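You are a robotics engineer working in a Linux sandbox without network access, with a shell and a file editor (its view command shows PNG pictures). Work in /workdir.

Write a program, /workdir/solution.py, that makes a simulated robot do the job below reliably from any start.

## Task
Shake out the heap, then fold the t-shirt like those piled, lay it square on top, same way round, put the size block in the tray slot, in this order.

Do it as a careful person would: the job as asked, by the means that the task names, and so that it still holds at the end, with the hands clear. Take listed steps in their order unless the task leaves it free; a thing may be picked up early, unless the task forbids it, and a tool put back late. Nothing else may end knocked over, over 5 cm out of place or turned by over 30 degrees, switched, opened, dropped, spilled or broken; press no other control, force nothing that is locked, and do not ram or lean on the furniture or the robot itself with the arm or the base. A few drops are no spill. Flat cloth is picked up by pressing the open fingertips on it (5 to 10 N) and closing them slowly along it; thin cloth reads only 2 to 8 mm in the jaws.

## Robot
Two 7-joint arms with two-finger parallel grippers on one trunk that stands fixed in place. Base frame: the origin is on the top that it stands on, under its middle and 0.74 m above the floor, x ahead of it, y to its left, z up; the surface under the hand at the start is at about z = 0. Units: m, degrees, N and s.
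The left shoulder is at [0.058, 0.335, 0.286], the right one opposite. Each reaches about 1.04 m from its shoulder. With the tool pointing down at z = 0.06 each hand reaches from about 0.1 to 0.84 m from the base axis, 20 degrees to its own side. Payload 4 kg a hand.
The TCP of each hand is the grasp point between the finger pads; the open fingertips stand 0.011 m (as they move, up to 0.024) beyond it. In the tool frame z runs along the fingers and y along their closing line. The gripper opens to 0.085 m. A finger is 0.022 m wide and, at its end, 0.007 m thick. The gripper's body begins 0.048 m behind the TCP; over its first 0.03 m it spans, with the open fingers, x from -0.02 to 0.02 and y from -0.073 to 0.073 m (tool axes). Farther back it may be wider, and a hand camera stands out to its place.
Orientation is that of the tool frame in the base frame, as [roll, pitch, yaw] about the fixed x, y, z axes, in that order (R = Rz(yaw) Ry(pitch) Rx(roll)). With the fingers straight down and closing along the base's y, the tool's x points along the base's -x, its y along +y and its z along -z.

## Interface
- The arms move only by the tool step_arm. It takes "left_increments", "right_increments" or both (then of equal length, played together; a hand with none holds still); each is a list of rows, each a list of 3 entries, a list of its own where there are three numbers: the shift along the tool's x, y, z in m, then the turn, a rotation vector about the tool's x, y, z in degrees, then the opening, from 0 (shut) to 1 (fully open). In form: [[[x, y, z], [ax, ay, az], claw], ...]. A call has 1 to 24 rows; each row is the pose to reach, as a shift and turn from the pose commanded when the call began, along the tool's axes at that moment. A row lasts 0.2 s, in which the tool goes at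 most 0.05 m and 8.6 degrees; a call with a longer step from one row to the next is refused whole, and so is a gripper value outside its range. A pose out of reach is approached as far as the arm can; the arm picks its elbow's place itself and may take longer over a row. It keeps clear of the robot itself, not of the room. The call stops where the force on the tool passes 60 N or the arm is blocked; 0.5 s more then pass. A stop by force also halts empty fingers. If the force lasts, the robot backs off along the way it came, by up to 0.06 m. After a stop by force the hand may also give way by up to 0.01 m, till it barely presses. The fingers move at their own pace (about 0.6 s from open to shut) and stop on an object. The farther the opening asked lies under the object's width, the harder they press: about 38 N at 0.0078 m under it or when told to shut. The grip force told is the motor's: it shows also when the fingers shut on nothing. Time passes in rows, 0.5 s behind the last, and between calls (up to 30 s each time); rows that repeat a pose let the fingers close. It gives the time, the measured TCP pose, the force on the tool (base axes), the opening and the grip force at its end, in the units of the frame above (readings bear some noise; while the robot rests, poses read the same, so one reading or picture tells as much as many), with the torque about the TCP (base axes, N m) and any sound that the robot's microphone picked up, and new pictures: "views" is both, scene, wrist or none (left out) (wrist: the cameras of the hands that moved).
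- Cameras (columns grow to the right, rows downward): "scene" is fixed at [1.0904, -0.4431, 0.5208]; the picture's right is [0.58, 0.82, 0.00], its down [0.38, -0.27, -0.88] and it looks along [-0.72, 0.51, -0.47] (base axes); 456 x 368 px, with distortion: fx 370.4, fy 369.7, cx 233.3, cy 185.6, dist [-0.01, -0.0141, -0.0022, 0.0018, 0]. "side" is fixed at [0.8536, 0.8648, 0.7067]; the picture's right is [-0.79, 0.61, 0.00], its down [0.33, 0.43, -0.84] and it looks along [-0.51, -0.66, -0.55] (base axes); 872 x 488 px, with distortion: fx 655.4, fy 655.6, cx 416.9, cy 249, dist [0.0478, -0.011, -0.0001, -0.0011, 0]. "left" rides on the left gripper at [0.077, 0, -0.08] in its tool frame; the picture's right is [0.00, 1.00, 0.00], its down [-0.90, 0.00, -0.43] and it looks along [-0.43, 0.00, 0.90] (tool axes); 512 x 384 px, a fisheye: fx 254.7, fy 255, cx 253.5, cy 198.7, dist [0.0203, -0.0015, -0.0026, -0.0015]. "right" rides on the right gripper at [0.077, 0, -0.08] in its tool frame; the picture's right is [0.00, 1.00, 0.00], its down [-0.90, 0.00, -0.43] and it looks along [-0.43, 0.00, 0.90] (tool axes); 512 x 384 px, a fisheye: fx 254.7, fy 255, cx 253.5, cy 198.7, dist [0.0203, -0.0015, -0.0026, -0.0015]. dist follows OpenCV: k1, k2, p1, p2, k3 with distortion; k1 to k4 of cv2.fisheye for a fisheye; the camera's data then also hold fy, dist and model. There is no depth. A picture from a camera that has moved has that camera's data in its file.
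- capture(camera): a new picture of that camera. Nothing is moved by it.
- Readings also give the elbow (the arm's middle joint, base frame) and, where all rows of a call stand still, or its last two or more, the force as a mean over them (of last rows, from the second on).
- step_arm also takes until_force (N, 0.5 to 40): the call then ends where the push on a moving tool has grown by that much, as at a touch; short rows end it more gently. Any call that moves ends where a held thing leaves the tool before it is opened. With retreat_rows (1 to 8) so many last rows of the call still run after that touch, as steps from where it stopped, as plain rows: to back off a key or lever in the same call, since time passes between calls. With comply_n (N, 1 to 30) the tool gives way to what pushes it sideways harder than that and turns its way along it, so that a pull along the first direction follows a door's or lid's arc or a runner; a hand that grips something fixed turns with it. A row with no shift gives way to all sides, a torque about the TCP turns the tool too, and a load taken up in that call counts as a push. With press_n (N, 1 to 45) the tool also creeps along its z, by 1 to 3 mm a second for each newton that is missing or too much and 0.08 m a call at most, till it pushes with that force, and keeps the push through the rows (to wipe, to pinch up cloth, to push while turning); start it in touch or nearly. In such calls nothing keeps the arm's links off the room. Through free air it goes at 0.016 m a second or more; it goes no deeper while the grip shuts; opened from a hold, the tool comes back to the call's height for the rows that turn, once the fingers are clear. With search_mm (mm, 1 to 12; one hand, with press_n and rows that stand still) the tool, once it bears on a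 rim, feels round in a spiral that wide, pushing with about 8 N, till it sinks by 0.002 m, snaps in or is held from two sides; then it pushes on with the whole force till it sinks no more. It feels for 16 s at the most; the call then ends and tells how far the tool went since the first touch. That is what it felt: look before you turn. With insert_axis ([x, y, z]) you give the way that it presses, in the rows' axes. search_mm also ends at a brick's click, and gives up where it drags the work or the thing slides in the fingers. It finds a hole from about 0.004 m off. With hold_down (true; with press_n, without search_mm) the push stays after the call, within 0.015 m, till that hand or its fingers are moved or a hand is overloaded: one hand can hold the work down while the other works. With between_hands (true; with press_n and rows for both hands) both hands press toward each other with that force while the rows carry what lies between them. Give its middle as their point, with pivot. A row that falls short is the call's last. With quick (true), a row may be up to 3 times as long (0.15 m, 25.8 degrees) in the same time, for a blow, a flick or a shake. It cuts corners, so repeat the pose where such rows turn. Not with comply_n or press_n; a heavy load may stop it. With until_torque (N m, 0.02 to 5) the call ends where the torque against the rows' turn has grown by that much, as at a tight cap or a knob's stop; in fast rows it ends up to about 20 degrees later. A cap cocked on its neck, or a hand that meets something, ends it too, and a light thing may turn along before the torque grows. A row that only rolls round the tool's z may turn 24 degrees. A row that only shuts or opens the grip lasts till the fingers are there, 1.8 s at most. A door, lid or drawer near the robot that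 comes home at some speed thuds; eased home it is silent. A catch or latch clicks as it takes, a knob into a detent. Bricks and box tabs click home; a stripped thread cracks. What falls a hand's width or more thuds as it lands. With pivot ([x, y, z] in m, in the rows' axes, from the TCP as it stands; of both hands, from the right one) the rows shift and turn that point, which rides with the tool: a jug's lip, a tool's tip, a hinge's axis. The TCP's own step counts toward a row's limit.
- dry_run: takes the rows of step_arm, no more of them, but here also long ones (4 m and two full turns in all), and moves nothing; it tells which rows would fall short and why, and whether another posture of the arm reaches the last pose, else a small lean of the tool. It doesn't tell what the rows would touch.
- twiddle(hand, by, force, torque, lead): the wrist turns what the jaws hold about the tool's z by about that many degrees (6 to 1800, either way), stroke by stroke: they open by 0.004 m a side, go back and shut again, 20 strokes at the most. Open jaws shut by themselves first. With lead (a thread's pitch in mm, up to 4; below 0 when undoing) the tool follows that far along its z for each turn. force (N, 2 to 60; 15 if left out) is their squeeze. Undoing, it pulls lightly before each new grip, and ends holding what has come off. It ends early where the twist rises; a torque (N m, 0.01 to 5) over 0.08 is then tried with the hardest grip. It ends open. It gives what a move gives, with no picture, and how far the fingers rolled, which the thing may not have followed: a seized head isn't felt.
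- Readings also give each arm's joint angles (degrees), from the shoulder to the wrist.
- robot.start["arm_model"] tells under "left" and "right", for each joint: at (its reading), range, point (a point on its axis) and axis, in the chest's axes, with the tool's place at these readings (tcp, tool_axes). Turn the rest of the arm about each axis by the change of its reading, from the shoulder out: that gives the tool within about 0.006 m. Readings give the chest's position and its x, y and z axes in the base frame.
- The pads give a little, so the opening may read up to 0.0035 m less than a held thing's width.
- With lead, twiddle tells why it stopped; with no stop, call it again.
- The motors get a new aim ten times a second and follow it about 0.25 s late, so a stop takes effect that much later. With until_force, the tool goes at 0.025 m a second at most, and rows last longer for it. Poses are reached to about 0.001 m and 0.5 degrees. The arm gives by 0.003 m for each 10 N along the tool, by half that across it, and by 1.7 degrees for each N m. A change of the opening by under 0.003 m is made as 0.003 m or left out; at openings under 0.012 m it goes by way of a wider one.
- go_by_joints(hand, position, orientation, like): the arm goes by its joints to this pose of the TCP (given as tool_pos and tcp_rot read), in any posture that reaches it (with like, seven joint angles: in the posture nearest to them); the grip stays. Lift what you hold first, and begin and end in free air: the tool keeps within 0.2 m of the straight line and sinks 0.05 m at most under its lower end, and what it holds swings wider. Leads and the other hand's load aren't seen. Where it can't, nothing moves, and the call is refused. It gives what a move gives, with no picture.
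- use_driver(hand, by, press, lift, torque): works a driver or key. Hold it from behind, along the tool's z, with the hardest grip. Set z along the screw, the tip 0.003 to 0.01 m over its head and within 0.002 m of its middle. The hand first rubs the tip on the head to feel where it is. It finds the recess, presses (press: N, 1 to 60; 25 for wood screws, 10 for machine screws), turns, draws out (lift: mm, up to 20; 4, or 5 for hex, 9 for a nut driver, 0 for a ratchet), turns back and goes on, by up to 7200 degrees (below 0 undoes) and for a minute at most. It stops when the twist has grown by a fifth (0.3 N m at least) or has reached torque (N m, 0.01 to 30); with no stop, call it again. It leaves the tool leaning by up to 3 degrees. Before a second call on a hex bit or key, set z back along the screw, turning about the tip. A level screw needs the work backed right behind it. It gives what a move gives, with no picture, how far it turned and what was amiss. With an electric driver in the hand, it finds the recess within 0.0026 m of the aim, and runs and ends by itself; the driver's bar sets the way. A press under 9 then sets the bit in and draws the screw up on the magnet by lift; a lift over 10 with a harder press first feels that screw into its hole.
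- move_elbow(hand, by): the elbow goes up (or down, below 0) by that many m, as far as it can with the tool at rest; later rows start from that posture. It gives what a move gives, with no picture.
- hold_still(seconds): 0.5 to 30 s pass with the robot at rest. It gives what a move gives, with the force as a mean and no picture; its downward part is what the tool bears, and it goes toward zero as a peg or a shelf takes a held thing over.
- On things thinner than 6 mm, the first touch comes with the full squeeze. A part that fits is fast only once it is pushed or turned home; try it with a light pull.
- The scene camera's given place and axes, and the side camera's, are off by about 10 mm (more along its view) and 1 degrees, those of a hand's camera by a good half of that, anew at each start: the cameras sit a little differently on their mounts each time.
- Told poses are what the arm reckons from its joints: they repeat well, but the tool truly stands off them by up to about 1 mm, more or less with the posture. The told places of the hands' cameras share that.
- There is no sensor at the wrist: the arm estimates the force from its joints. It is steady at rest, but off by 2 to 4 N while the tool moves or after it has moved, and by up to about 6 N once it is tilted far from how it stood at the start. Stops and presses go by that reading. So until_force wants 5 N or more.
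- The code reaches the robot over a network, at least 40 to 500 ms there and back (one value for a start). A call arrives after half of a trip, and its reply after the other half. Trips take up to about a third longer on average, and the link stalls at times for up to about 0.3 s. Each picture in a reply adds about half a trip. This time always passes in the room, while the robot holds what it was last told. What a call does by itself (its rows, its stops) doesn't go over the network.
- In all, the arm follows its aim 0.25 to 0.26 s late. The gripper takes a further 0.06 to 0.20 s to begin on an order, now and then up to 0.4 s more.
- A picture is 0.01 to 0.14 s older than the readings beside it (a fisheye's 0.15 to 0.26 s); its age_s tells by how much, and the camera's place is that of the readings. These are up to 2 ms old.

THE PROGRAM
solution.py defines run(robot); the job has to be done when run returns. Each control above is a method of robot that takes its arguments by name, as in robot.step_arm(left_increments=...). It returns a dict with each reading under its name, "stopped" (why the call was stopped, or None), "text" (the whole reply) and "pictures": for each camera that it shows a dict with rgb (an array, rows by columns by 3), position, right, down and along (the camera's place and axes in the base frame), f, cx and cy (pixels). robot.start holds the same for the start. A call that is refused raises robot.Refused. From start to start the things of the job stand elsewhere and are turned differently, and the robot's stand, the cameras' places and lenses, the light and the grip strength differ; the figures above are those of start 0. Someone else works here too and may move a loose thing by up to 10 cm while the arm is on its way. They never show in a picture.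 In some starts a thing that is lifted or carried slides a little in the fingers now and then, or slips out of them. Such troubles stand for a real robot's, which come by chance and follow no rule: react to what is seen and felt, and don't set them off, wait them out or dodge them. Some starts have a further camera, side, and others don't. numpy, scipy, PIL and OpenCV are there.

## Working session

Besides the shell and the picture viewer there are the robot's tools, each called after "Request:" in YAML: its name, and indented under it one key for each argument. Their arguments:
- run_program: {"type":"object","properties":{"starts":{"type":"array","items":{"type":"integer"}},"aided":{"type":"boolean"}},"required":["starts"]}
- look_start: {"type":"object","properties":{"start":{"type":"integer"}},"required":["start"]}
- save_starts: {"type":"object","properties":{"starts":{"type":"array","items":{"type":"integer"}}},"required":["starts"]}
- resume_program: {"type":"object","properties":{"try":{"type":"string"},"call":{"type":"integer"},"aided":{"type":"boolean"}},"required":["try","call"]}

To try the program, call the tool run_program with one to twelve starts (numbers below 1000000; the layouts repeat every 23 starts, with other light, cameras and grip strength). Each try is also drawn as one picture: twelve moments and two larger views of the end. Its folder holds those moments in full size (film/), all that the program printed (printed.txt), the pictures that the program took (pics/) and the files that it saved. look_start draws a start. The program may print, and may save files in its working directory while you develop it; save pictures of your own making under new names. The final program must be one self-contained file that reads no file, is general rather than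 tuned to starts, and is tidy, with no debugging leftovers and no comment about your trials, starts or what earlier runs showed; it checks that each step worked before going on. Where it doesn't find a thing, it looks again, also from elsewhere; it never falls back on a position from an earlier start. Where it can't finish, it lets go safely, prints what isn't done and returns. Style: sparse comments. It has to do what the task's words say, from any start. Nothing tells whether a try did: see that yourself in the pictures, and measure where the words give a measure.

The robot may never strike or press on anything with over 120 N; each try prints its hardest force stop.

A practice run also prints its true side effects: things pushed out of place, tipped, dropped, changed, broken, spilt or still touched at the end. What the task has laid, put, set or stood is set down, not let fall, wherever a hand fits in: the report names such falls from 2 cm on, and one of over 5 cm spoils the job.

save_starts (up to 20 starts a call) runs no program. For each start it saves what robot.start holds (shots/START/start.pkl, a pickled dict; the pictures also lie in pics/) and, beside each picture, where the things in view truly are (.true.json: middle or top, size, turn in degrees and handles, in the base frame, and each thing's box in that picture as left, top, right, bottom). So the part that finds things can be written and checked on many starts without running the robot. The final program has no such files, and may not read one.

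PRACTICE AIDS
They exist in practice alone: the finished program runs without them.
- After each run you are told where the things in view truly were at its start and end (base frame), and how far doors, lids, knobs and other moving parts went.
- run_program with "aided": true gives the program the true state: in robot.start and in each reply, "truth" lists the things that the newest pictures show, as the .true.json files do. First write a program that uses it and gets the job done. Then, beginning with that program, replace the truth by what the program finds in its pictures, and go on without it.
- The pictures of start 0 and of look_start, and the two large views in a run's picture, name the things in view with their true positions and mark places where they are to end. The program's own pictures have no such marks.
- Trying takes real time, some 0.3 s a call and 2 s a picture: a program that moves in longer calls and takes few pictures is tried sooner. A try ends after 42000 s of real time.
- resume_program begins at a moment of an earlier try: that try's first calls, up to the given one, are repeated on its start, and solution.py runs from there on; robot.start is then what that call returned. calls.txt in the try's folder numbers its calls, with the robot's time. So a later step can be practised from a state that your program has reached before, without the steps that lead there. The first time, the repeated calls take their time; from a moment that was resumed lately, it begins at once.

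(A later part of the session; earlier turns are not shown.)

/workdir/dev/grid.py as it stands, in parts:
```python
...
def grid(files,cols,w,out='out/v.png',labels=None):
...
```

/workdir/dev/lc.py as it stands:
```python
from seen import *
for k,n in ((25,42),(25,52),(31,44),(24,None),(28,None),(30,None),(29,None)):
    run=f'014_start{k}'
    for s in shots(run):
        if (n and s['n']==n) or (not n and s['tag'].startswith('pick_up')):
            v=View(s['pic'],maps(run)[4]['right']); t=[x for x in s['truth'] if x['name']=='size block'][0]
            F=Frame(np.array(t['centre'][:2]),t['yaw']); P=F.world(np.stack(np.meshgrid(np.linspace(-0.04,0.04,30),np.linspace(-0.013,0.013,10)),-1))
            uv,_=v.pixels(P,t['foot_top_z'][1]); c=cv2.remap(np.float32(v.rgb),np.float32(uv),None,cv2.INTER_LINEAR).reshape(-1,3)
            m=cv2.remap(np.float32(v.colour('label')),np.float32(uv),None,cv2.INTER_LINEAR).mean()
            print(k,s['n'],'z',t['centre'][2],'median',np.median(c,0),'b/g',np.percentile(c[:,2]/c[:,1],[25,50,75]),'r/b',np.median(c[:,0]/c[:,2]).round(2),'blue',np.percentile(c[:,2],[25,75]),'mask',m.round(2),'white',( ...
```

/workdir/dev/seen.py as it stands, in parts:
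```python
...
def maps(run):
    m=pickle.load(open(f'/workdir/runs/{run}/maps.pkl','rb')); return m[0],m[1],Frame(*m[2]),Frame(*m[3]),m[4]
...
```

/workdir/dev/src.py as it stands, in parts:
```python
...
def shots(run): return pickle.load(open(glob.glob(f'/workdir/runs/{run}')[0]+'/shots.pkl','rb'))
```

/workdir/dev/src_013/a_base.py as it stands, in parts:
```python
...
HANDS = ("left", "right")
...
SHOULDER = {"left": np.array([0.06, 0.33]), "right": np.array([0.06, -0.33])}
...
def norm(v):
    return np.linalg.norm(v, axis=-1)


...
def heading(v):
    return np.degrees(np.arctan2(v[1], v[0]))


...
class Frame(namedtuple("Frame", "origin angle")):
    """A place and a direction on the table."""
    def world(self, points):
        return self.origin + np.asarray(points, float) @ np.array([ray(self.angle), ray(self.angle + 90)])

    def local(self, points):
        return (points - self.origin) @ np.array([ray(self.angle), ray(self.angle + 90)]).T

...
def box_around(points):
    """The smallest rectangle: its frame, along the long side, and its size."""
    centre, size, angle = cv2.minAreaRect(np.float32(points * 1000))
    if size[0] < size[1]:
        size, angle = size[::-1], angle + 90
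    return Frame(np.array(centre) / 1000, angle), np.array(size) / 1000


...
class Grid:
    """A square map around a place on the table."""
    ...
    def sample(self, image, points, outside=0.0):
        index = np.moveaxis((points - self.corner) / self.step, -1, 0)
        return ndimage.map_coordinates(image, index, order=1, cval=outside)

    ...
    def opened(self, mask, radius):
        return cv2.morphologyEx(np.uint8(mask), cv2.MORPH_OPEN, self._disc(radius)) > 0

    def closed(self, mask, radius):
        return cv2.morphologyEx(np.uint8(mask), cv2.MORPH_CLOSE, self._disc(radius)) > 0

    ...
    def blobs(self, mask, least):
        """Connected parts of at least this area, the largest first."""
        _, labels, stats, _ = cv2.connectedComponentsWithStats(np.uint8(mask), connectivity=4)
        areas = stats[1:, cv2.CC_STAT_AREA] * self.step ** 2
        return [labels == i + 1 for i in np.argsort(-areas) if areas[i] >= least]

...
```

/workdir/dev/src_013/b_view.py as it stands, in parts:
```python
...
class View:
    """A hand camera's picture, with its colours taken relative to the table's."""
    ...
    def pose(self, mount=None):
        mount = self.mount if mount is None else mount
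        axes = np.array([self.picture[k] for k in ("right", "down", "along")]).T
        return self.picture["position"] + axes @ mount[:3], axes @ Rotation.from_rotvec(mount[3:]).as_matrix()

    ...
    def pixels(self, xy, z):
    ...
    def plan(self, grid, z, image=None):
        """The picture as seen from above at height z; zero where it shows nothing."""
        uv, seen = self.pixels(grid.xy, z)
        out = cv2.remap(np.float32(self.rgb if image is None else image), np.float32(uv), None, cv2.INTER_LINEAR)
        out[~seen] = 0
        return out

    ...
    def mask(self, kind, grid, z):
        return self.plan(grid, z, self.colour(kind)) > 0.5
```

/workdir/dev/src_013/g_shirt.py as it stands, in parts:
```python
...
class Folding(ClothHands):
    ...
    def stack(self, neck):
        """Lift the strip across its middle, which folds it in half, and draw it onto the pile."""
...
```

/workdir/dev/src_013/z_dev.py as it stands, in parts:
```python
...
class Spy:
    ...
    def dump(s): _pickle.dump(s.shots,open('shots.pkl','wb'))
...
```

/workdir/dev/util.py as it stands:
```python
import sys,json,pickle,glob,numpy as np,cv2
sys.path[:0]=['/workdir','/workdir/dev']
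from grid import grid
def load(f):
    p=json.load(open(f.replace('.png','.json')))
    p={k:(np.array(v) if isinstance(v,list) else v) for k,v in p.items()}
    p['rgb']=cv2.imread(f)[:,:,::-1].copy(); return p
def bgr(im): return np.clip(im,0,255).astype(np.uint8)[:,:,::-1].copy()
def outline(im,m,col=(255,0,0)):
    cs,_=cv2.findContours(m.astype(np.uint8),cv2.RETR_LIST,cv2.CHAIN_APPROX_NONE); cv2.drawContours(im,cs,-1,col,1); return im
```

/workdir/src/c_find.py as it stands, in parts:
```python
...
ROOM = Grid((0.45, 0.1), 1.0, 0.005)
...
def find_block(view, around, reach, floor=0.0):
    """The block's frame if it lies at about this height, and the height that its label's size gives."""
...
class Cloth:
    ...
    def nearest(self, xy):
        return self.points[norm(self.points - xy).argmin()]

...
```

```bash
cd /workdir && cat dev/seen.py dev/src.py dev/un.py dev/lg.py dev/dry.py; python dev/lc.py; cat shots/0/pics/*scene*.true.json | head -80
```

```text
from src import *
def maps(run):
    m=pickle.load(open(f'/workdir/runs/{run}/maps.pkl','rb')); return m[0],m[1],Frame(*m[2]),Frame(*m[3]),m[4]
def top(run,s,half=0.36,z=0.006,c=None,step=0.002):
    v=View(s['pic'],maps(run)[4][s['cam']])
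    if c is None:
        x=[x for x in s['truth'] if x['name']=='orange club t-shirt']; c=x[0]['centre'][:2] if x else s['pic']['position'][:2]
    return bgr(v.plan(Grid(c,half,step),z,s['pic']['rgb']))[::-1,::-1].copy()
if __name__=='__main__':
    ims=[];lab=[]
    for k in sys.argv[4:]:
        run=f'{sys.argv[1]}_start{k}'
        for i,s in enumerate(shots(run)):
            if s['tag'].startswith('look<see'): ims.append(top(run,s)); lab.append(f"{k} #{i} n{s['n']}")
    grid(ims,int(sys.argv[2]),int(sys.argv[3]),labels=lab)
from util import *
import lib2 as S
exec(''.join(open(f).read() for f in sorted(glob.glob('/workdir/src/[a-i]_*.py'))))
np.set_printoptions(precision=3,suppress=True,linewidth=200)
def shots(run): return pickle.load(open(glob.glob(f'/workdir/runs/{run}')[0]+'/shots.pkl','rb'))
"""Replays the pictures of an unaided run."""
from src import *
import types,os
def pics(run,cam=None):
    return [f for f in sorted(glob.glob(f'/workdir/runs/{run}/pics/*.png')) if not os.path.basename(f).startswith('000') and (cam is None or f.endswith(cam+'.png'))]
def replay(run):
    R=pics(run,'right'); L=pics(run,'left')
    views=[View(load(f)) for f in R[2:5]]
    tray=fit_tray(views,rough_tray(views[:1])[0],mount_slack=1); mount=views[0].mount
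    num=lambda f:int(os.path.basename(f)[:3])
    before=[f for f in R if num(f)<num(L[-1])][-1]; after=[f for f in R if num(f)>num(L[-1])]
    c=types.SimpleNamespace(tray=tray,arms=None)
    c.look=lambda *a:View(load(before),mount); Cell.look_at_pile(c)
    c.look=lambda *a:View(load(after[0]),mount); c.refresh_tray=lambda v:Cell.refresh_tray(c,v)
    return c,mount,after
def aligned(v,frame,half=(0.19,0.14),z=0.058,step=0.0008):
    a=np.arange(-half[0],half[0],step); b=np.arange(-half[1],half[1],step)
    class G: xy=frame.world(np.stack(np.meshgrid(a,b,indexing='ij'),-1))
    im=bgr(v.plan(G,z,v.picture['rgb'])).copy()
    im=np.clip(im*(220/np.percentile(im[...,2],90)),0,255).astype(np.uint8)
    return im,lambda p:(int((p[1]+half[1])/step),int((p[0]+half[0])/step))
if __name__=='__main__':
    ims=[];lab=[]
    for k in sys.argv[2:]:
        run=f'{sys.argv[1]}_start{k}'; c,mount,after=replay(run)
        def tr(f,e,a):
            if f.f_code.co_name!='is_neat': return None
            if e=='return': L=f.f_locals; print(k,a,'overhang',np.round(L['overhang']*1000).ravel(),'size',np.round((L['high']-L['low'])*1000),'pile',np.round(c.pile_size*1000),'fill',round(L['fill'],3),'collar',round(L['collar'],4))
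            return tr
        F=Folding(c); sys.settrace(tr); F.is_neat(); sys.settrace(None)
        im,px=aligned(c.look(),c.pile.moved(0.005),half=(0.15,0.13))
        cv2.rectangle(im,px((-0.1145,-0.0945)),px((0.1145,0.0945)),(255,255,255),1); cv2.line(im,px((0.06,0)),px((0.15,0)),(255,255,255),1)
        ims.append(im); lab.append(k)
    grid(ims,6,320,labels=lab)
import sys,re
run=sys.argv[1]; lo=int(sys.argv[2]) if len(sys.argv)>2 else 0; hi=int(sys.argv[3]) if len(sys.argv)>3 else 9999
out=[]
for l in open(f'/workdir/runs/{run}/log.txt'):
    l=l.rstrip()
    m=re.match(r'\[(\d+)\|',l)
    if m: n=int(m[1])
    if not lo<=n<=hi or ' watch ' in l or ' capture ' in l or 'TRUTH' in l: continue
    if m: out.append(re.sub(r"np.float64\((-?\d+\.\d)\d*\)",r"\1",l).replace("{'quick': True}",'q').replace("{'press_n': 7}",'P')[:230].strip())
    elif re.match(r'       [lr] \[',l):
        v=eval(l[l.index('['):l.index(']')+1]); F=l[l.index('F ')+2:l.index(' w ')].replace(' ',''); w=float(l[l.index(' w ')+3:l.index(' j ')])
        out[-1]+=' |%s %.0f %.0f %.0f y%.0f L%.0f,%.0f F%s w%.1f'%(l.strip()[0],v[0]*1e3,v[1]*1e3,v[2]*1e3,v[3],v[4],v[5],F,w*1e3)+(l[l.index(' j '):].replace(' ','') if '-j' in sys.argv else '')
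    elif 'File' not in l and not l.startswith('    '): out.append(l[:200])
print('\n'.join(out))
"""Runs solution.py on the kinematic fake with scripted silhouettes."""
import sys,os,pickle,numpy as np,cv2,time
sys.path[:0]=['/workdir','/workdir/dev']
from fake import Fake
import solution as M
os.makedirs('/tmp/dry',exist_ok=True); os.chdir('/tmp/dry')
def go(k,ref):
    def survey(c):
        tb,bare,tray,pile=pickle.load(open(f'/workdir/runs/010_start{ref}/maps.pkl','rb'))[:4]
        c.table,c.bare,c.tray,c.pile,c.pile_size=tb,bare|((tb>0)&(M.ROOM.xy[...,1]>0.2)&(M.ROOM.xy[...,0]>0.13)),M.Frame(*tray),M.Frame(*pile),np.array([0.217,0.179])
        for h in M.HANDS: c.arms.unwind(h,(0.5,0.42 if h=='left' else -0.3),0.4)
    M.Cell.survey=survey
    st={}
    def poly(view,P,around):
        g=M.Grid(around,0.55,0.002); m=np.zeros(g.xy.shape[:2],np.uint8)
        cv2.fillPoly(m,[np.round((P-g.corner)/g.step)[:,::-1].astype(np.int32)],1); return M.Cloth(view,g,m>0)
    def find_cloth(view,table,tray,around,z=0.006):
        names=[]; f=sys._getframe(1)
        while f: names.append(f.f_code.co_name); f=f.f_back
        F=M.Frame(np.array(around,float),0); O=M.both_sides(M.HALF_OUTLINE); box=lambda a,b:np.array([(a,b),(a,-b),(-a,-b),(-a,b)])
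        if 'trail' in names: return poly(view,F.world(box(0.05,0.11)),around)
        if 'open_up' in names: return poly(view,F.moved(-0.07,-0.07,-147).world(np.array([p for p in O if p[0]>-0.3]+[(-0.3,0)][:0])),around)
        if 'lay_flat' in names: return poly(view,st['room'].moved(-0.21,0,180).world(O),around)
        if 'order_two' in names:
            P=O.copy(); P[:,0]=np.clip(P[:,0],-0.21,1); N=st['room'].moved(-0.11,0,180); R.truth[:]=[dict(name='orange club t-shirt',neck=[*N.origin,0])]
            return poly(view,N.world(P),around)
        if 'take_strip' in names:
            P=O.copy(); P[:,1]=np.clip(P[:,1],-0.093,0.093); return poly(view,st['room'].moved(0,-0.215,-90).world(P),around)
        return poly(view,F.world(box(0.09,0.07)),around)
    M.find_cloth=find_cloth
    M.Spreading.is_face_up=lambda s,n:(s.cell.look('left',n.world((-0.03,0)),0.26),abs(M.nearest(n.angle,0))>90)[1]
    M.which=lambda r:k
    M.Cell.look_at_pile=lambda c:c.look('right',c.tray.origin,0.42)
    neat=iter([False,True]); M.Folding.is_neat=lambda f:(f.cell.look('right',f.cell.pile.origin,0.42),next(neat))[1]
    M.BlockWork.run=lambda b:0
    if not hasattr(M,'FR'): M.FR=M.ClothHands.find_room
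    def fr(s,*a): st['room']=M.FR(s,*a); costs.append('[%.2f %.2f %.0f]'%(*st['room'].origin,st['room'].angle)); return st['room']
    M.ClothHands.find_room=fr
    ch=M.Arms.choose
    def choose(s,*a,**kw):
        r=ch(s,*a,**kw); costs.append('%.0f(%s)'%(r[1],','.join('%.0f'%M.norm(p[4:6]) for p in r[0].values()))); return r
    costs=[]; M.Arms.choose=choose
    t=time.time(); R=Fake(k); M.run(R); M.Arms.choose=ch
    print(k,'robot s %.0f'%R.r['t'],'cpu %.0f'%(time.time()-t),' '.join(costs))
    L=open('log.txt').read() if hasattr(M,'Spy') else ''
    if 'Traceback' in L: print(L[L.index('Traceback'):][-1500:])
for a in sys.argv[1:]:
    k,_,ref=a.partition(':'); go(int(k),int(ref or k))
25 42 z 0.057 median [0.717 0.707 0.75 ] b/g [1.052 1.067 1.083] r/b 0.95 blue [0.683 0.863] mask 0.35 white [188. 167. 120.]
25 52 z 0.057 median [0.7   0.687 0.727] b/g [1.05  1.059 1.076] r/b 0.96 blue [0.631 0.789] mask 0.2 white [175. 155. 105.]
31 44 z 0.057 median [0.744 0.722 0.758] b/g [1.051 1.069 1.093] r/b 0.94 blue [0.707 0.933] mask 0.39 white [232. 212. 164.]
24 26 z 0.011 median [1.042 1.048 1.153] b/g [1.082 1.1   1.107] r/b 0.9 blue [0.898 1.173] mask 0.77 white [144. 129.  97.]
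24 44 z 0.057 median [0.787 0.78  0.846] b/g [1.054 1.072 1.092] r/b 0.94 blue [0.689 0.893] mask 0.63 white [155. 136.  89.]
24 46 z 0.057 median [0.88  0.879 0.939] b/g [1.053 1.073 1.087] r/b 0.93 blue [0.768 0.998] mask 0.69 white [150. 128.  78.]
28 26 z 0.011 median [0.831 0.82  0.879] b/g [1.06  1.073 1.085] r/b 0.94 blue [0.753 0.926] mask 0.67 white [227. 207. 167.]
28 46 z 0.056 median [0.89  0.878 0.945] b/g [1.074 1.083 1.098] r/b 0.93 blue [0.863 1.094] mask 0.78 white [195. 181. 146.]
30 26 z 0.011 median [1.008 1.013 1.101] b/g [1.06  1.087 1.098] r/b 0.91 blue [0.894 1.203] mask 0.73 white [203. 185. 150.]
30 44 z 0.057 median [0.805 0.792 0.844] b/g [1.03  1.07  1.092] r/b 0.94 blue [0.668 1.073] mask 0.51 white [206. 184. 144.]
30 52 z 0.057 median [0.815 0.806 0.851] b/g [1.031 1.07  1.091] r/b 0.93 blue [0.669 1.069] mask 0.53 white [225. 203. 156.]
29 26 z 0.011 median [0.979 0.981 1.062] b/g [1.063 1.082 1.088] r/b 0.92 blue [0.849 1.104] mask 0.71 white [240. 217. 179.]
29 42 z 0.011 median [0.978 0.981 1.057] b/g [1.06  1.078 1.082] r/b 0.92 blue [0.802 1.101] mask 0.7 white [232. 212. 172.]
{"time_s": 0.0, "things": [{"name": "orange club t-shirt", "centre": [0.277, 0.545, 0.034], "corners": [[0.334, 0.634, 0.002], [0.155, 0.508, 0.006], [0.223, 0.45, 0.013], [0.388, 0.528, 0.009]], "top_z": 0.12, "own_corners": [[0.254, 0.48, 0.002], [0.273, 0.532, 0.001], [0.375, 0.54, 0.001], [0.18, 0.517, 0.005]], "lies_open": 0.21, "neck": [0.313, 0.63, 0.002], "box": [303, 118, 368, 162]}, {"name": "size block", "centre": [0.3, -0.134, 0.011], "size": [0.09, 0.034, 0.022], "yaw": -12.0, "tilt": 0, "foot_top_z": [0.0, 0.022], "box": [155, 196, 176, 221]}, {"name": "tray slot", "top": [0.703, -0.209, 0.004], "size": [0.11, 0.044], "yaw": 89.0}, {"name": "folded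 orange club t-shirt", "centre": [0.54, -0.203, 0.035], "size": [0.189, 0.229, 0.021], "yaw": 90.0, "tilt": 0, "foot_top_z": [0.025, 0.046], "box": [127, 224, 246, 307]}, {"name": "folded orange club t-shirt", "centre": [0.546, -0.208, 0.014], "size": [0.189, 0.229, 0.021], "yaw": 87.0, "tilt": 0, "foot_top_z": [0.004, 0.025], "box": [127, 258, 244, 319]}, {"name": "shirt tray", "centre": [0.569, -0.206, 0.007], "size": [0.25, 0.325, 0.014], "yaw": 89.0, "tilt": 0, "foot_top_z": [0.0, 0.014], "box": [106, 221, 287, 366]}]}
```

View /workdir/start0/pics/000_side.png

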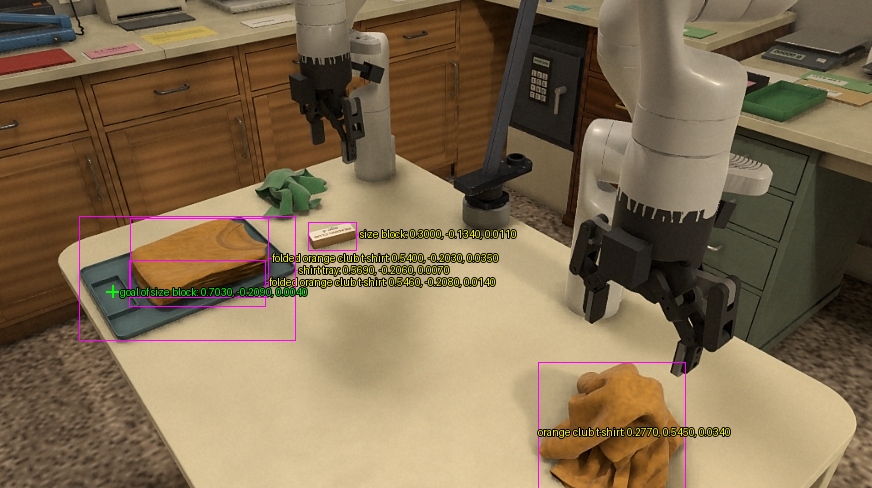

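```bash
cd /workdir && cat > dev/lay.py <<'EOF'
from src import *
import json,os
for k in range(0,40):
    T={}
    for f in glob.glob(f'/workdir/shots/{k}/pics/*.true.json'):
        for x in json.load(open(f))['things']: T.setdefault(x['name'],x)
    if 'shirt tray' not in T or 'tray slot' not in T: print(k,list(T)); continue
    t=T['shirt tray']; s=T['tray slot']; F=Frame(np.array(t['centre'][:2]),heading(np.array(s['top'][:2])-t['centre'][:2]))
    b=T.get('size block')
    print(k,'tray',F.origin,round(F.angle),'block',b and (F.local(np.array(b['centre'][:2])),round(nearest(b['yaw']-F.angle,0,180))),'Lsh',F.local(SHOULDER['left']),[n for n in T if n not in('shirt tray','tray slot','size block','orange club t-shirt','folded orange club t-shirt')])
EOF
python dev/lay.py
```

```text
0 tray [ 0.569 -0.206] -1 block (array([-0.271,  0.066]), -11) Lsh [-0.521  0.524] []
1 ['orange club t-shirt', 'size block', 'tray slot', 'folded orange club t-shirt']
2 tray [ 0.553 -0.208] -7 block (array([-0.232,  0.02 ]), -89) Lsh [-0.554  0.475] []
3 tray [ 0.564 -0.199] 3 block (array([-0.237,  0.105]), 86) Lsh [-0.48   0.551] []
4 ['orange club t-shirt', 'size block', 'tray slot', 'folded orange club t-shirt']
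5 tray [ 0.554 -0.141] 4 block (array([-0.221,  0.016]), 85) Lsh [-0.461  0.503] []
6 tray [ 0.55  -0.417] -1 block (array([-0.247,  0.057]), -58) Lsh [-0.501  0.74 ] []
7 tray [ 0.482 -0.458] 3 block (array([-0.236, -0.02 ]), 19) Lsh [-0.386  0.806] ['green cloth']
8 ['orange club t-shirt', 'size block', 'tray slot', 'folded orange club t-shirt']
9 tray [ 0.268 -0.176] -40 block (array([-0.217, -0.022]), 85) Lsh [-0.482  0.258] []
10 tray [ 0.555 -0.274] -3 block (array([-0.262,  0.056]), 11) Lsh [-0.526  0.577] []
11 tray [ 0.539 -0.151] 0 block (array([-0.241, -0.074]), 3) Lsh [-0.479  0.481] []
12 tray [ 0.552 -0.487] 2 block (array([-0.233,  0.069]), 69) Lsh [-0.467  0.831] []
13 tray [ 0.541 -0.345] 0 block (array([-0.242, -0.019]), -33) Lsh [-0.476  0.679] []
14 ['orange club t-shirt', 'size block', 'tray slot']
15 tray [ 0.267 -0.222] -45 block (array([-0.231, -0.014]), -65) Lsh [-0.535  0.247] []
16 tray [ 0.269 -0.213] -48 block (array([-0.234,  0.029]), -73) Lsh [-0.542  0.211] []
17 ['orange club t-shirt', 'size block', 'tray slot', 'folded orange club t-shirt']
18 tray [ 0.547 -0.165] -1 block (array([-0.25,  0.  ]), 21) Lsh [-0.494  0.488] ['green cloth']
19 tray [ 0.277 -0.225] -41 block (array([-0.237,  0.027]), 48) Lsh [-0.528  0.276] []
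20 tray [ 0.55  -0.153] 0 block (array([-0.226,  0.003]), 57) Lsh [-0.49   0.483] []
21 tray [ 0.536 -0.149] 4 block (array([-0.22 ,  0.063]), -87) Lsh [-0.439  0.513] []
22 tray [ 0.502 -0.108] 3 block (array([-0.246,  0.06 ]), -44) Lsh [-0.422  0.457] []
23 tray [ 0.569 -0.206] -1 block (array([-0.271,  0.066]), -11) Lsh [-0.521  0.524] []
24 tray [ 0.547 -0.149] 10 block (array([-0.246,  0.016]), 8) Lsh [-0.397  0.556] []
25 tray [ 0.553 -0.208] -7 block (array([-0.232,  0.02 ]), -89) Lsh [-0.554  0.475] []
26 tray [ 0.564 -0.199] 3 block (array([-0.237,  0.105]), 86) Lsh [-0.48   0.551] []
27 tray [ 0.547 -0.2  ] 0 block (array([-0.235,  0.054]), -44) Lsh [-0.483  0.534] []
28 tray [ 0.554 -0.141] 4 block (array([-0.221,  0.016]), 85) Lsh [-0.461  0.503] []
29 tray [ 0.55  -0.417] -1 block (array([-0.247,  0.057]), -58) Lsh [-0.501  0.74 ] []
30 tray [ 0.482 -0.458] 3 block (array([-0.236, -0.02 ]), 19) Lsh [-0.386  0.806] []
31 ['orange club t-shirt', 'size block', 'tray slot', 'folded orange club t-shirt']
32 tray [ 0.268 -0.176] -40 block (array([-0.217, -0.022]), 85) Lsh [-0.482  0.258] []
33 ['orange club t-shirt', 'size block', 'tray slot', 'folded orange club t-shirt']
34 tray [ 0.539 -0.151] 0 block (array([-0.241, -0.074]), 3) Lsh [-0.479  0.481] []
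35 tray [ 0.552 -0.487] 2 block (array([-0.233,  0.069]), 69) Lsh [-0.467  0.831] []
36 tray [ 0.541 -0.345] 0 block (array([-0.242, -0.019]), -33) Lsh [-0.476  0.679] []
37 tray [ 0.543 -0.285] -1 block (array([-0.218,  0.045]), 76) Lsh [-0.492  0.608] []
38 ['orange club t-shirt', 'size block', 'tray slot', 'folded orange club t-shirt']
39 tray [ 0.269 -0.213] -48 block (array([-0.234,  0.029]), -73) Lsh [-0.542  0.211] []
```

```bash
cd /workdir && cat > dev/lay2.py <<'EOF'
from seen import *
ims=[];lab=[]
for run in sorted(glob.glob('/workdir/runs/014_start*')):
    run=run.split('/')[-1]
    sh=shots(run); m=maps(run); tray=m[2]
    s=[s for s in sh if s['tag'].startswith('look<survey')][0]
    v=View(s['pic'],m[4][s['cam']])
    a=np.arange(-0.45,0.35,0.002); b=np.arange(-0.35,0.45,0.002)
    class G: xy=tray.world(np.stack(np.meshgrid(a,b,indexing='ij'),-1))
    im=bgr(v.plan(G,0.005,s['pic']['rgb'])).copy()
    bare=ROOM.sample(m[1].astype(float),G.xy)>0.5
    im[bare]=(im[bare]*0.7+np.array([0,60,0])).astype(np.uint8)
    ims.append(im[::-1,::-1].copy()); lab.append(run)
grid(ims,4,400,labels=lab)
EOF
python dev/lay2.py
```

```text
(no output)
```

View /workdir/out/v.png

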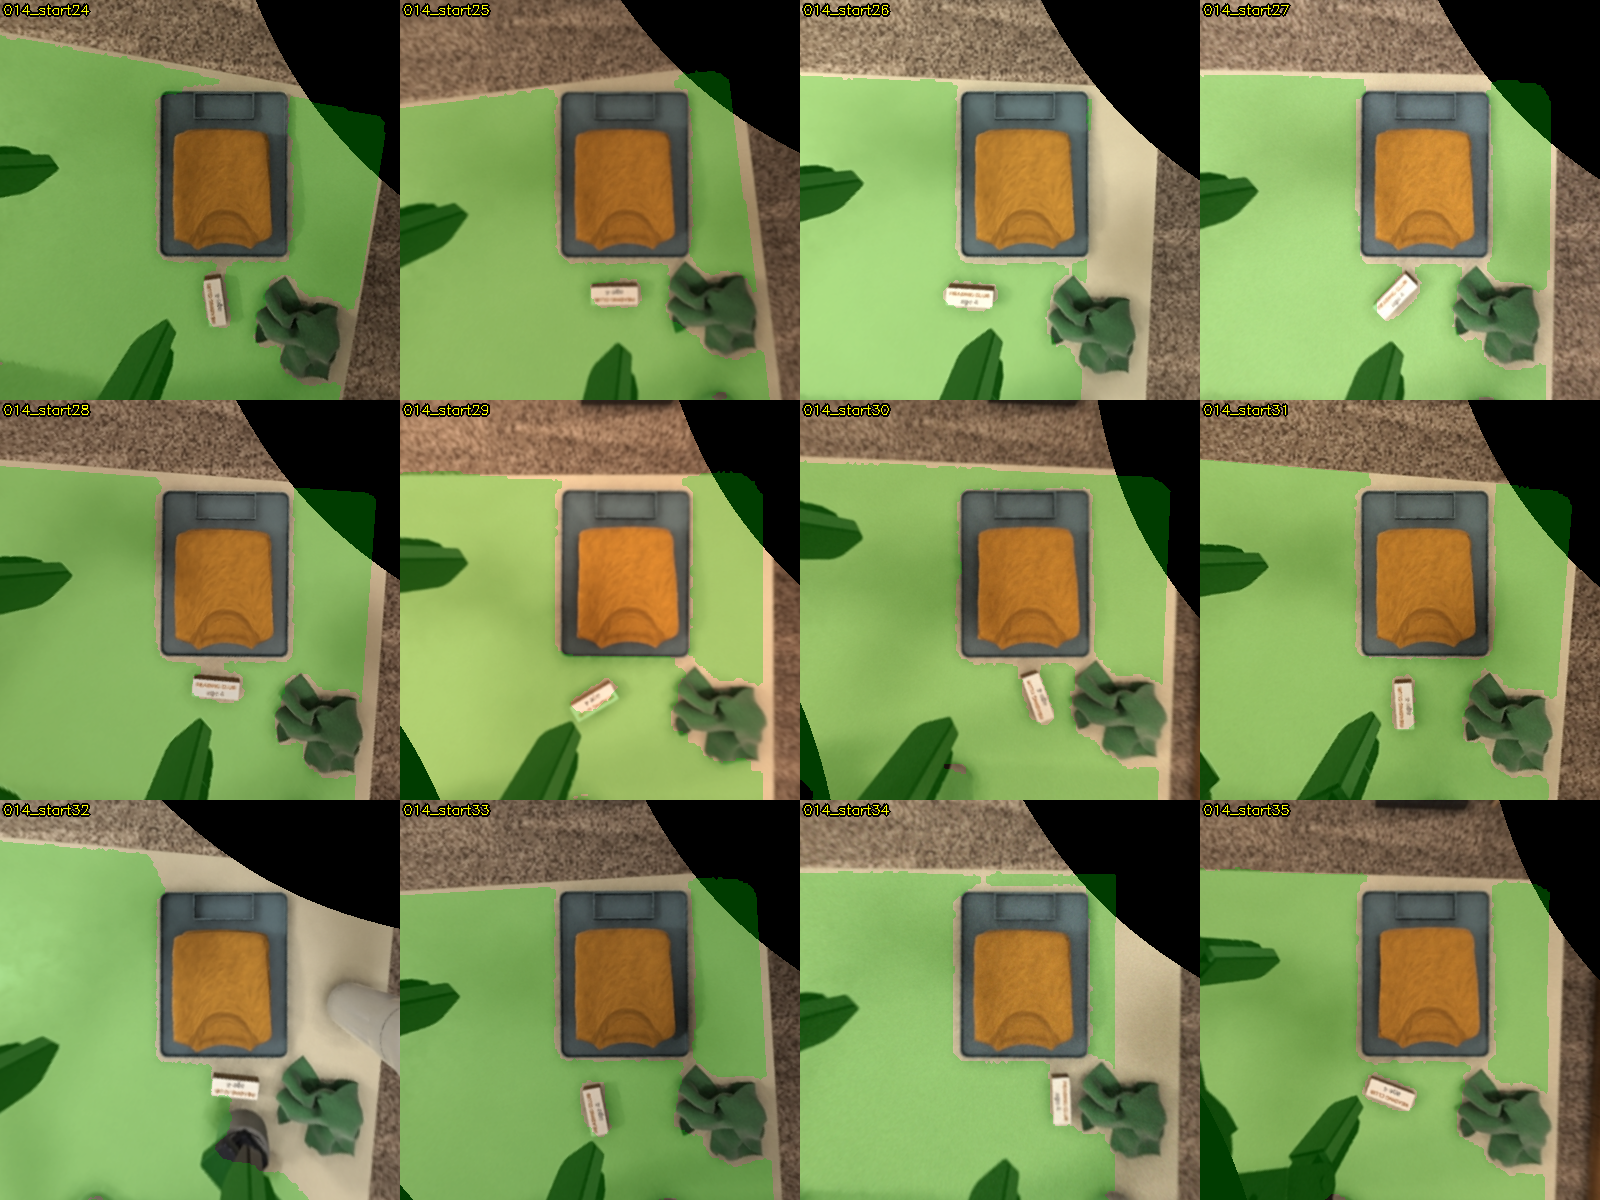

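```bash
cd /workdir && cat > dev/lt.py <<'EOF'
from seen import *
from multiprocessing import Pool
old=View.colour
def mk(bg,bl):
    def colour(s,kind):
        if kind!='label': return old(s,kind)
        red,green,blue=np.moveaxis(s.rgb,-1,0); return (blue>bg*green)&(blue>bl)&(red>0.68*blue)
    return colour
P=[(1.055,0.8),(1.055,0.55),(1.04,0.55),(1.035,0.5),(1.045,0.6)]
def one(run):
    out=[]
    try: m=maps(run); sh=shots(run)
    except Exception: return out
    for s in sh:
        if s['cam'] not in HANDS or not s['truth'] or s['tag'].startswith(('w:','set_down')): continue
        if not any(t in s['tag'] for t in('find','pick_up','is_home','survey','calibrate','look_at_pile')): continue
        t=[x for x in s['truth'] if x['name']=='size block']
        if not t or t[0]['tilt']>3: continue
        t=t[0]; v=View(s['pic'],m[4][s['cam']]); c=np.array(t['centre'][:2]); fl=t['foot_top_z'][0]
        if fl<-0.01: continue
        if not v.pixels(c[None],fl+0.022)[1][0]: continue
        row=[]
        for p in P:
            View.colour=mk(*p)
            b,f=find_block(v,c,0.17 if 'pick_up' in s['tag'] else 0.3,fl)
            fp=0
            for g in (0,0.05,0.1):
                q=find_block(v,v.pose()[0][:2],0.5,g)[0]
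                if q and norm(q.origin-c)>0.08: fp+=1
            row.append((np.nan,)*3+(fp,) if not b else (norm(b.origin-c),abs(nearest(b.angle-t['yaw'],0,180)),f-fl,fp))
        out.append((run,s['n'],s['tag'],row))
    return out
if __name__=='__main__':
    runs=[r.split('/')[-1] for r in sorted(glob.glob('/workdir/runs/01[24]_start*'))]
    R=sum(Pool(8).map(one,runs),[])
    pickle.dump(R,open('/tmp/lt.pkl','wb'))
    for grp in ('survey','calibrate','look_at_pile','find','pick_up','is_home'):
        A=np.array([r[3] for r in R if grp in r[2] and not(grp=='survey' and ('calibrate' in r[2] or 'pile' in r[2]))])
        if not len(A): continue
        print(grp,len(A))
        for i,p in enumerate(P):
            a=A[:,i]; ok=~np.isnan(a[:,0]); print('  ',p,'found',ok.sum(),'err mm med/max',np.round(np.percentile(a[ok,0],[50,90,100])*1000,1),'ang',a[ok,1].max().round(1),'dz',np.round(np.percentile(a[ok,2],[0,50,100])*1000),'fp',a[:,3].sum())
EOF
nproc; time python dev/lt.py
```

```text
2
survey 98
   (1.055, 0.8) found 92 err mm med/max [ 3.2 10.7 13.8] ang 6.0 dz [-27.   5.  23.] fp 0.0
   (1.055, 0.55) found 92 err mm med/max [ 3.2 10.7 13.8] ang 6.0 dz [-29.   5.  24.] fp 0.0
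   (1.04, 0.55) found 95 err mm med/max [ 3.6 11.5 15. ] ang 3.0 dz [-19.  12.  36.] fp 1.0
   (1.035, 0.5) found 94 err mm med/max [ 3.8 11.3 15. ] ang 1.9 dz [-14.  16.  38.] fp 3.0
   (1.045, 0.6) found 95 err mm med/max [ 3.4 11.6 15.4] ang 3.0 dz [-34.  11.  31.] fp 1.0
calibrate 68
   (1.055, 0.8) found 66 err mm med/max [ 3.1  4.8 15.9] ang 1.2 dz [-9.  4. 18.] fp 0.0
   (1.055, 0.55) found 66 err mm med/max [ 3.1  4.8 15.9] ang 1.7 dz [-10.   4.  19.] fp 1.0
   (1.04, 0.55) found 68 err mm med/max [ 3.3  5.1 16. ] ang 1.6 dz [-1.  8. 26.] fp 1.0
   (1.035, 0.5) found 68 err mm med/max [ 3.5  5.1 16. ] ang 1.4 dz [ 0. 10. 27.] fp 2.0
   (1.045, 0.6) found 68 err mm med/max [ 3.3  5.  15.9] ang 1.7 dz [-9.  7. 24.] fp 0.0
look_at_pile 52
   (1.055, 0.8) found 49 err mm med/max [ 3.1  5.5 13.6] ang 1.5 dz [-11.   4.  16.] fp 1.0
   (1.055, 0.55) found 44 err mm med/max [ 2.8  5.5 13.6] ang 1.5 dz [-11.   4.  22.] fp 1.0
   (1.04, 0.55) found 47 err mm med/max [ 3.2  5.9 13.9] ang 1.6 dz [-7. 10. 25.] fp 0.0
   (1.035, 0.5) found 47 err mm med/max [ 3.5  5.8 13.7] ang 1.7 dz [-5. 13. 27.] fp 0.0
   (1.045, 0.6) found 46 err mm med/max [ 3.3  5.6 13.5] ang 1.9 dz [-7.  8. 23.] fp 1.0
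find 43
   (1.055, 0.8) found 38 err mm med/max [ 1.3  3.3 12.8] ang 1.2 dz [-12.   0.  10.] fp 1.0
   (1.055, 0.55) found 37 err mm med/max [ 1.3  2.5 12.8] ang 1.2 dz [-12.   0.   4.] fp 0.0
   (1.04, 0.55) found 37 err mm med/max [ 1.3  2.6 12.6] ang 1.1 dz [-11.   2.  11.] fp 2.0
   (1.035, 0.5) found 36 err mm med/max [ 1.5  2.6 12.7] ang 2.3 dz [-11.   2.  12.] fp 1.0
   (1.045, 0.6) found 37 err mm med/max [ 1.3  2.5 12.7] ang 1.0 dz [-11.   1.   7.] fp 0.0
pick_up 44
   (1.055, 0.8) found 35 err mm med/max [ 2.3  3.9 10.7] ang 1.1 dz [-2.  1.  4.] fp 0.0
   (1.055, 0.55) found 40 err mm med/max [ 2.3  3.9 10.7] ang 1.1 dz [-2.  1.  6.] fp 0.0
   (1.04, 0.55) found 38 err mm med/max [ 2.6  4.6 10.3] ang 1.4 dz [-0.  2. 12.] fp 0.0
   (1.035, 0.5) found 37 err mm med/max [ 2.8  5.1 10.4] ang 1.6 dz [-1.  2. 12.] fp 0.0
   (1.045, 0.6) found 40 err mm med/max [ 2.4  3.9 10.4] ang 1.0 dz [-1.  2. 12.] fp 0.0
is_home 25
   (1.055, 0.8) found 25 err mm med/max [ 1.7  7.4 12.1] ang 1.1 dz [-3.  0.  5.] fp 0.0
   (1.055, 0.55) found 14 err mm med/max [ 3.7  8.8 11.4] ang 1.7 dz [-3.  4. 12.] fp 0.0
   (1.04, 0.55) found 12 err mm med/max [ 3.8  9.7 11.4] ang 2.2 dz [-3.  5. 12.] fp 0.0
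   (1.035, 0.5) found 8 err mm med/max [ 5.   9.  10.3] ang 1.8 dz [-3.  7. 12.] fp 1.0
   (1.045, 0.6) found 16 err mm med/max [ 3.2  8.6 11.8] ang 1.9 dz [-3.  4. 10.] fp 0.0
real	4m53.764s
user	8m34.443s
sys	0m50.012s
```

```bash
cd /workdir && cat > dev/lt2.py <<'EOF'
from lt import *
R=pickle.load(open('/tmp/lt.pkl','rb'))
ims=[];lab=[]
for run,n,tag,row in R:
    for i in (0,1):
        if row[i][3]:
            s=[s for s in shots(run) if s['n']==n][0]; v=View(s['pic'],maps(run)[4][s['cam']]); View.colour=mk(*P[i])
            t=[x for x in s['truth'] if x['name']=='size block'][0]; c=np.array(t['centre'][:2])
            im=bgr(s['pic']['rgb']).copy()
            for g in (0,0.05,0.1):
                q,f=find_block(v,v.pose()[0][:2],0.5,g)
                if q and norm(q.origin-c)>0.08:
                    uv=v.pixels(q.origin[None],g+0.022)[0][0]; cv2.circle(im,tuple(int(x) for x in uv),25,(0,0,255),2); print(run,n,tag,P[i],g,q,f)
            ims.append(im); lab.append(f'{run} {n} {P[i]}')
for grp in ('find','pick_up','is_home'):
    A=[r for r in R if grp in r[2]]
    print(grp,len(A),'either',sum(not(np.isnan(r[3][0][0]) and np.isnan(r[3][1][0])) for r in A),[(r[0],r[1]) for r in A if np.isnan(r[3][0][0]) and np.isnan(r[3][1][0])])
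grid(ims,2,512,labels=lab)
EOF
python dev/lt2.py
```

```text
012_start13 81 look<find (1.055, 0.8) 0.1 Frame(origin=array([0.154, 0.093]), angle=118.17859268188477) 0.10905974439979157
014_start29 18 look<look_at_pile (1.055, 0.8) 0.05 Frame(origin=array([0.53 , 0.056]), angle=180.0) 0.009946929182840201
014_start29 18 look<look_at_pile (1.055, 0.55) 0.05 Frame(origin=array([0.53 , 0.056]), angle=180.0) 0.009946929182840201
014_start30 14 look<calibrate (1.055, 0.55) 0.05 Frame(origin=array([ 0.402, -0.359]), angle=1.974921703338623) 0.056783431152446134
find 43 either 41 [('014_start24', 42), ('014_start30', 40)]
pick_up 44 either 40 [('014_start31', 44), ('014_start31', 52), ('014_start31', 60), ('014_start31', 68)]
is_home 25 either 25 []
```

View /workdir/out/v.png

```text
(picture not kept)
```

```bash
cd /workdir && python - <<'EOF'
import pickle,numpy as np
R=pickle.load(open('/tmp/lt.pkl','rb'))
for run,n,tag,row in R:
    if any(t in tag for t in('find','pick_up')) and np.isnan(row[0][0]): print(run,n,tag,[None if np.isnan(r[0]) else round(r[0]*1000,1) for r in row])
EOF
grep -n "label" src/*.py; head -c 1500 runs/014_start34/printed.txt; ls runs/014_start34
```

```text
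014_start24 42 look<find [None, None, None, None, None]
014_start25 42 pick_up<<module> [None, np.float64(3.0), np.float64(3.1), np.float64(5.3), np.float64(2.9)]
014_start25 48 look<find [None, np.float64(2.2), np.float64(2.2), np.float64(2.2), np.float64(2.3)]
014_start25 52 pick_up<<module> [None, np.float64(2.9), np.float64(2.9), np.float64(5.0), np.float64(2.8)]
014_start25 58 look<find [None, np.float64(2.0), np.float64(1.8), np.float64(1.8), np.float64(1.8)]
014_start25 62 pick_up<<module> [None, np.float64(1.8), np.float64(4.5), np.float64(4.6), np.float64(1.8)]
014_start25 68 look<find [None, np.float64(1.6), np.float64(1.8), np.float64(1.8), np.float64(1.7)]
014_start25 72 pick_up<<module> [None, np.float64(3.2), np.float64(5.2), np.float64(5.4), np.float64(3.6)]
014_start30 40 look<find [None, None, None, None, None]
014_start30 44 pick_up<<module> [None, np.float64(1.1), np.float64(1.2), np.float64(1.1), np.float64(1.1)]
014_start31 44 pick_up<<module> [None, None, None, None, None]
014_start31 52 pick_up<<module> [None, None, None, None, None]
014_start31 60 pick_up<<module> [None, None, None, None, None]
014_start31 68 pick_up<<module> [None, None, None, None, None]
src/a_base.py:121:        _, labels, stats, _ = cv2.connectedComponentsWithStats(np.uint8(mask), connectivity=4)
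src/a_base.py:123:        return [labels == i + 1 for i in np.argsort(-areas) if areas[i] >= least]
src/b_view.py:59:        if kind == "label":
src/c_find.py:104:    """The block's frame if it lies at about this height, and the height that its label's size gives."""
src/c_find.py:106:    label = grid.opened(grid.closed(view.mask("label", grid, z), 0.005), 0.003)
src/c_find.py:107:    for blob in grid.blobs(label, 0.0018):
src/c_find.py:116:    """How far the end of the held block's label stands out from the fingers, on the camera's side."""
heap miss [0.002 0.004]
EXC the size block is not in the slot
calls.txt
film
film.png
log.txt
maps.pkl
pics
printed.txt
shots.pkl
solution.py
```

```bash
cd /workdir && cat > dev/lt3.py <<'EOF'
from lt import *
ims=[];lab=[]
for run,n in (('014_start31',44),('014_start24',42),('014_start30',40)):
    s=[s for s in shots(run) if s['n']==n][0]; v=View(s['pic'],maps(run)[4][s['cam']])
    t=[x for x in s['truth'] if x['name']=='size block'][0]; c=np.array(t['centre'][:2]); z=t['foot_top_z'][1]
    ims.append(bgr(s['pic']['rgb'])); lab.append(f'{run} {n}')
    g=Grid(c,0.1,0.0007); ims.append(bgr(v.plan(g,z,s['pic']['rgb']))); lab.append('')
    for p in (P[1],P[4]):
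        View.colour=mk(*p); m=v.mask('label',g,z); l=g.opened(g.closed(m,0.005),0.003)
        ims.append(np.dstack([m*255,l*255,l*0]).astype(np.uint8)); lab.append(str([np.round(box_around(g.xy[b])[1],3).tolist() for b in g.blobs(l,0.001)]))
grid(ims,4,380,labels=lab)
EOF
python dev/lt3.py
```

```text
(no output)
```

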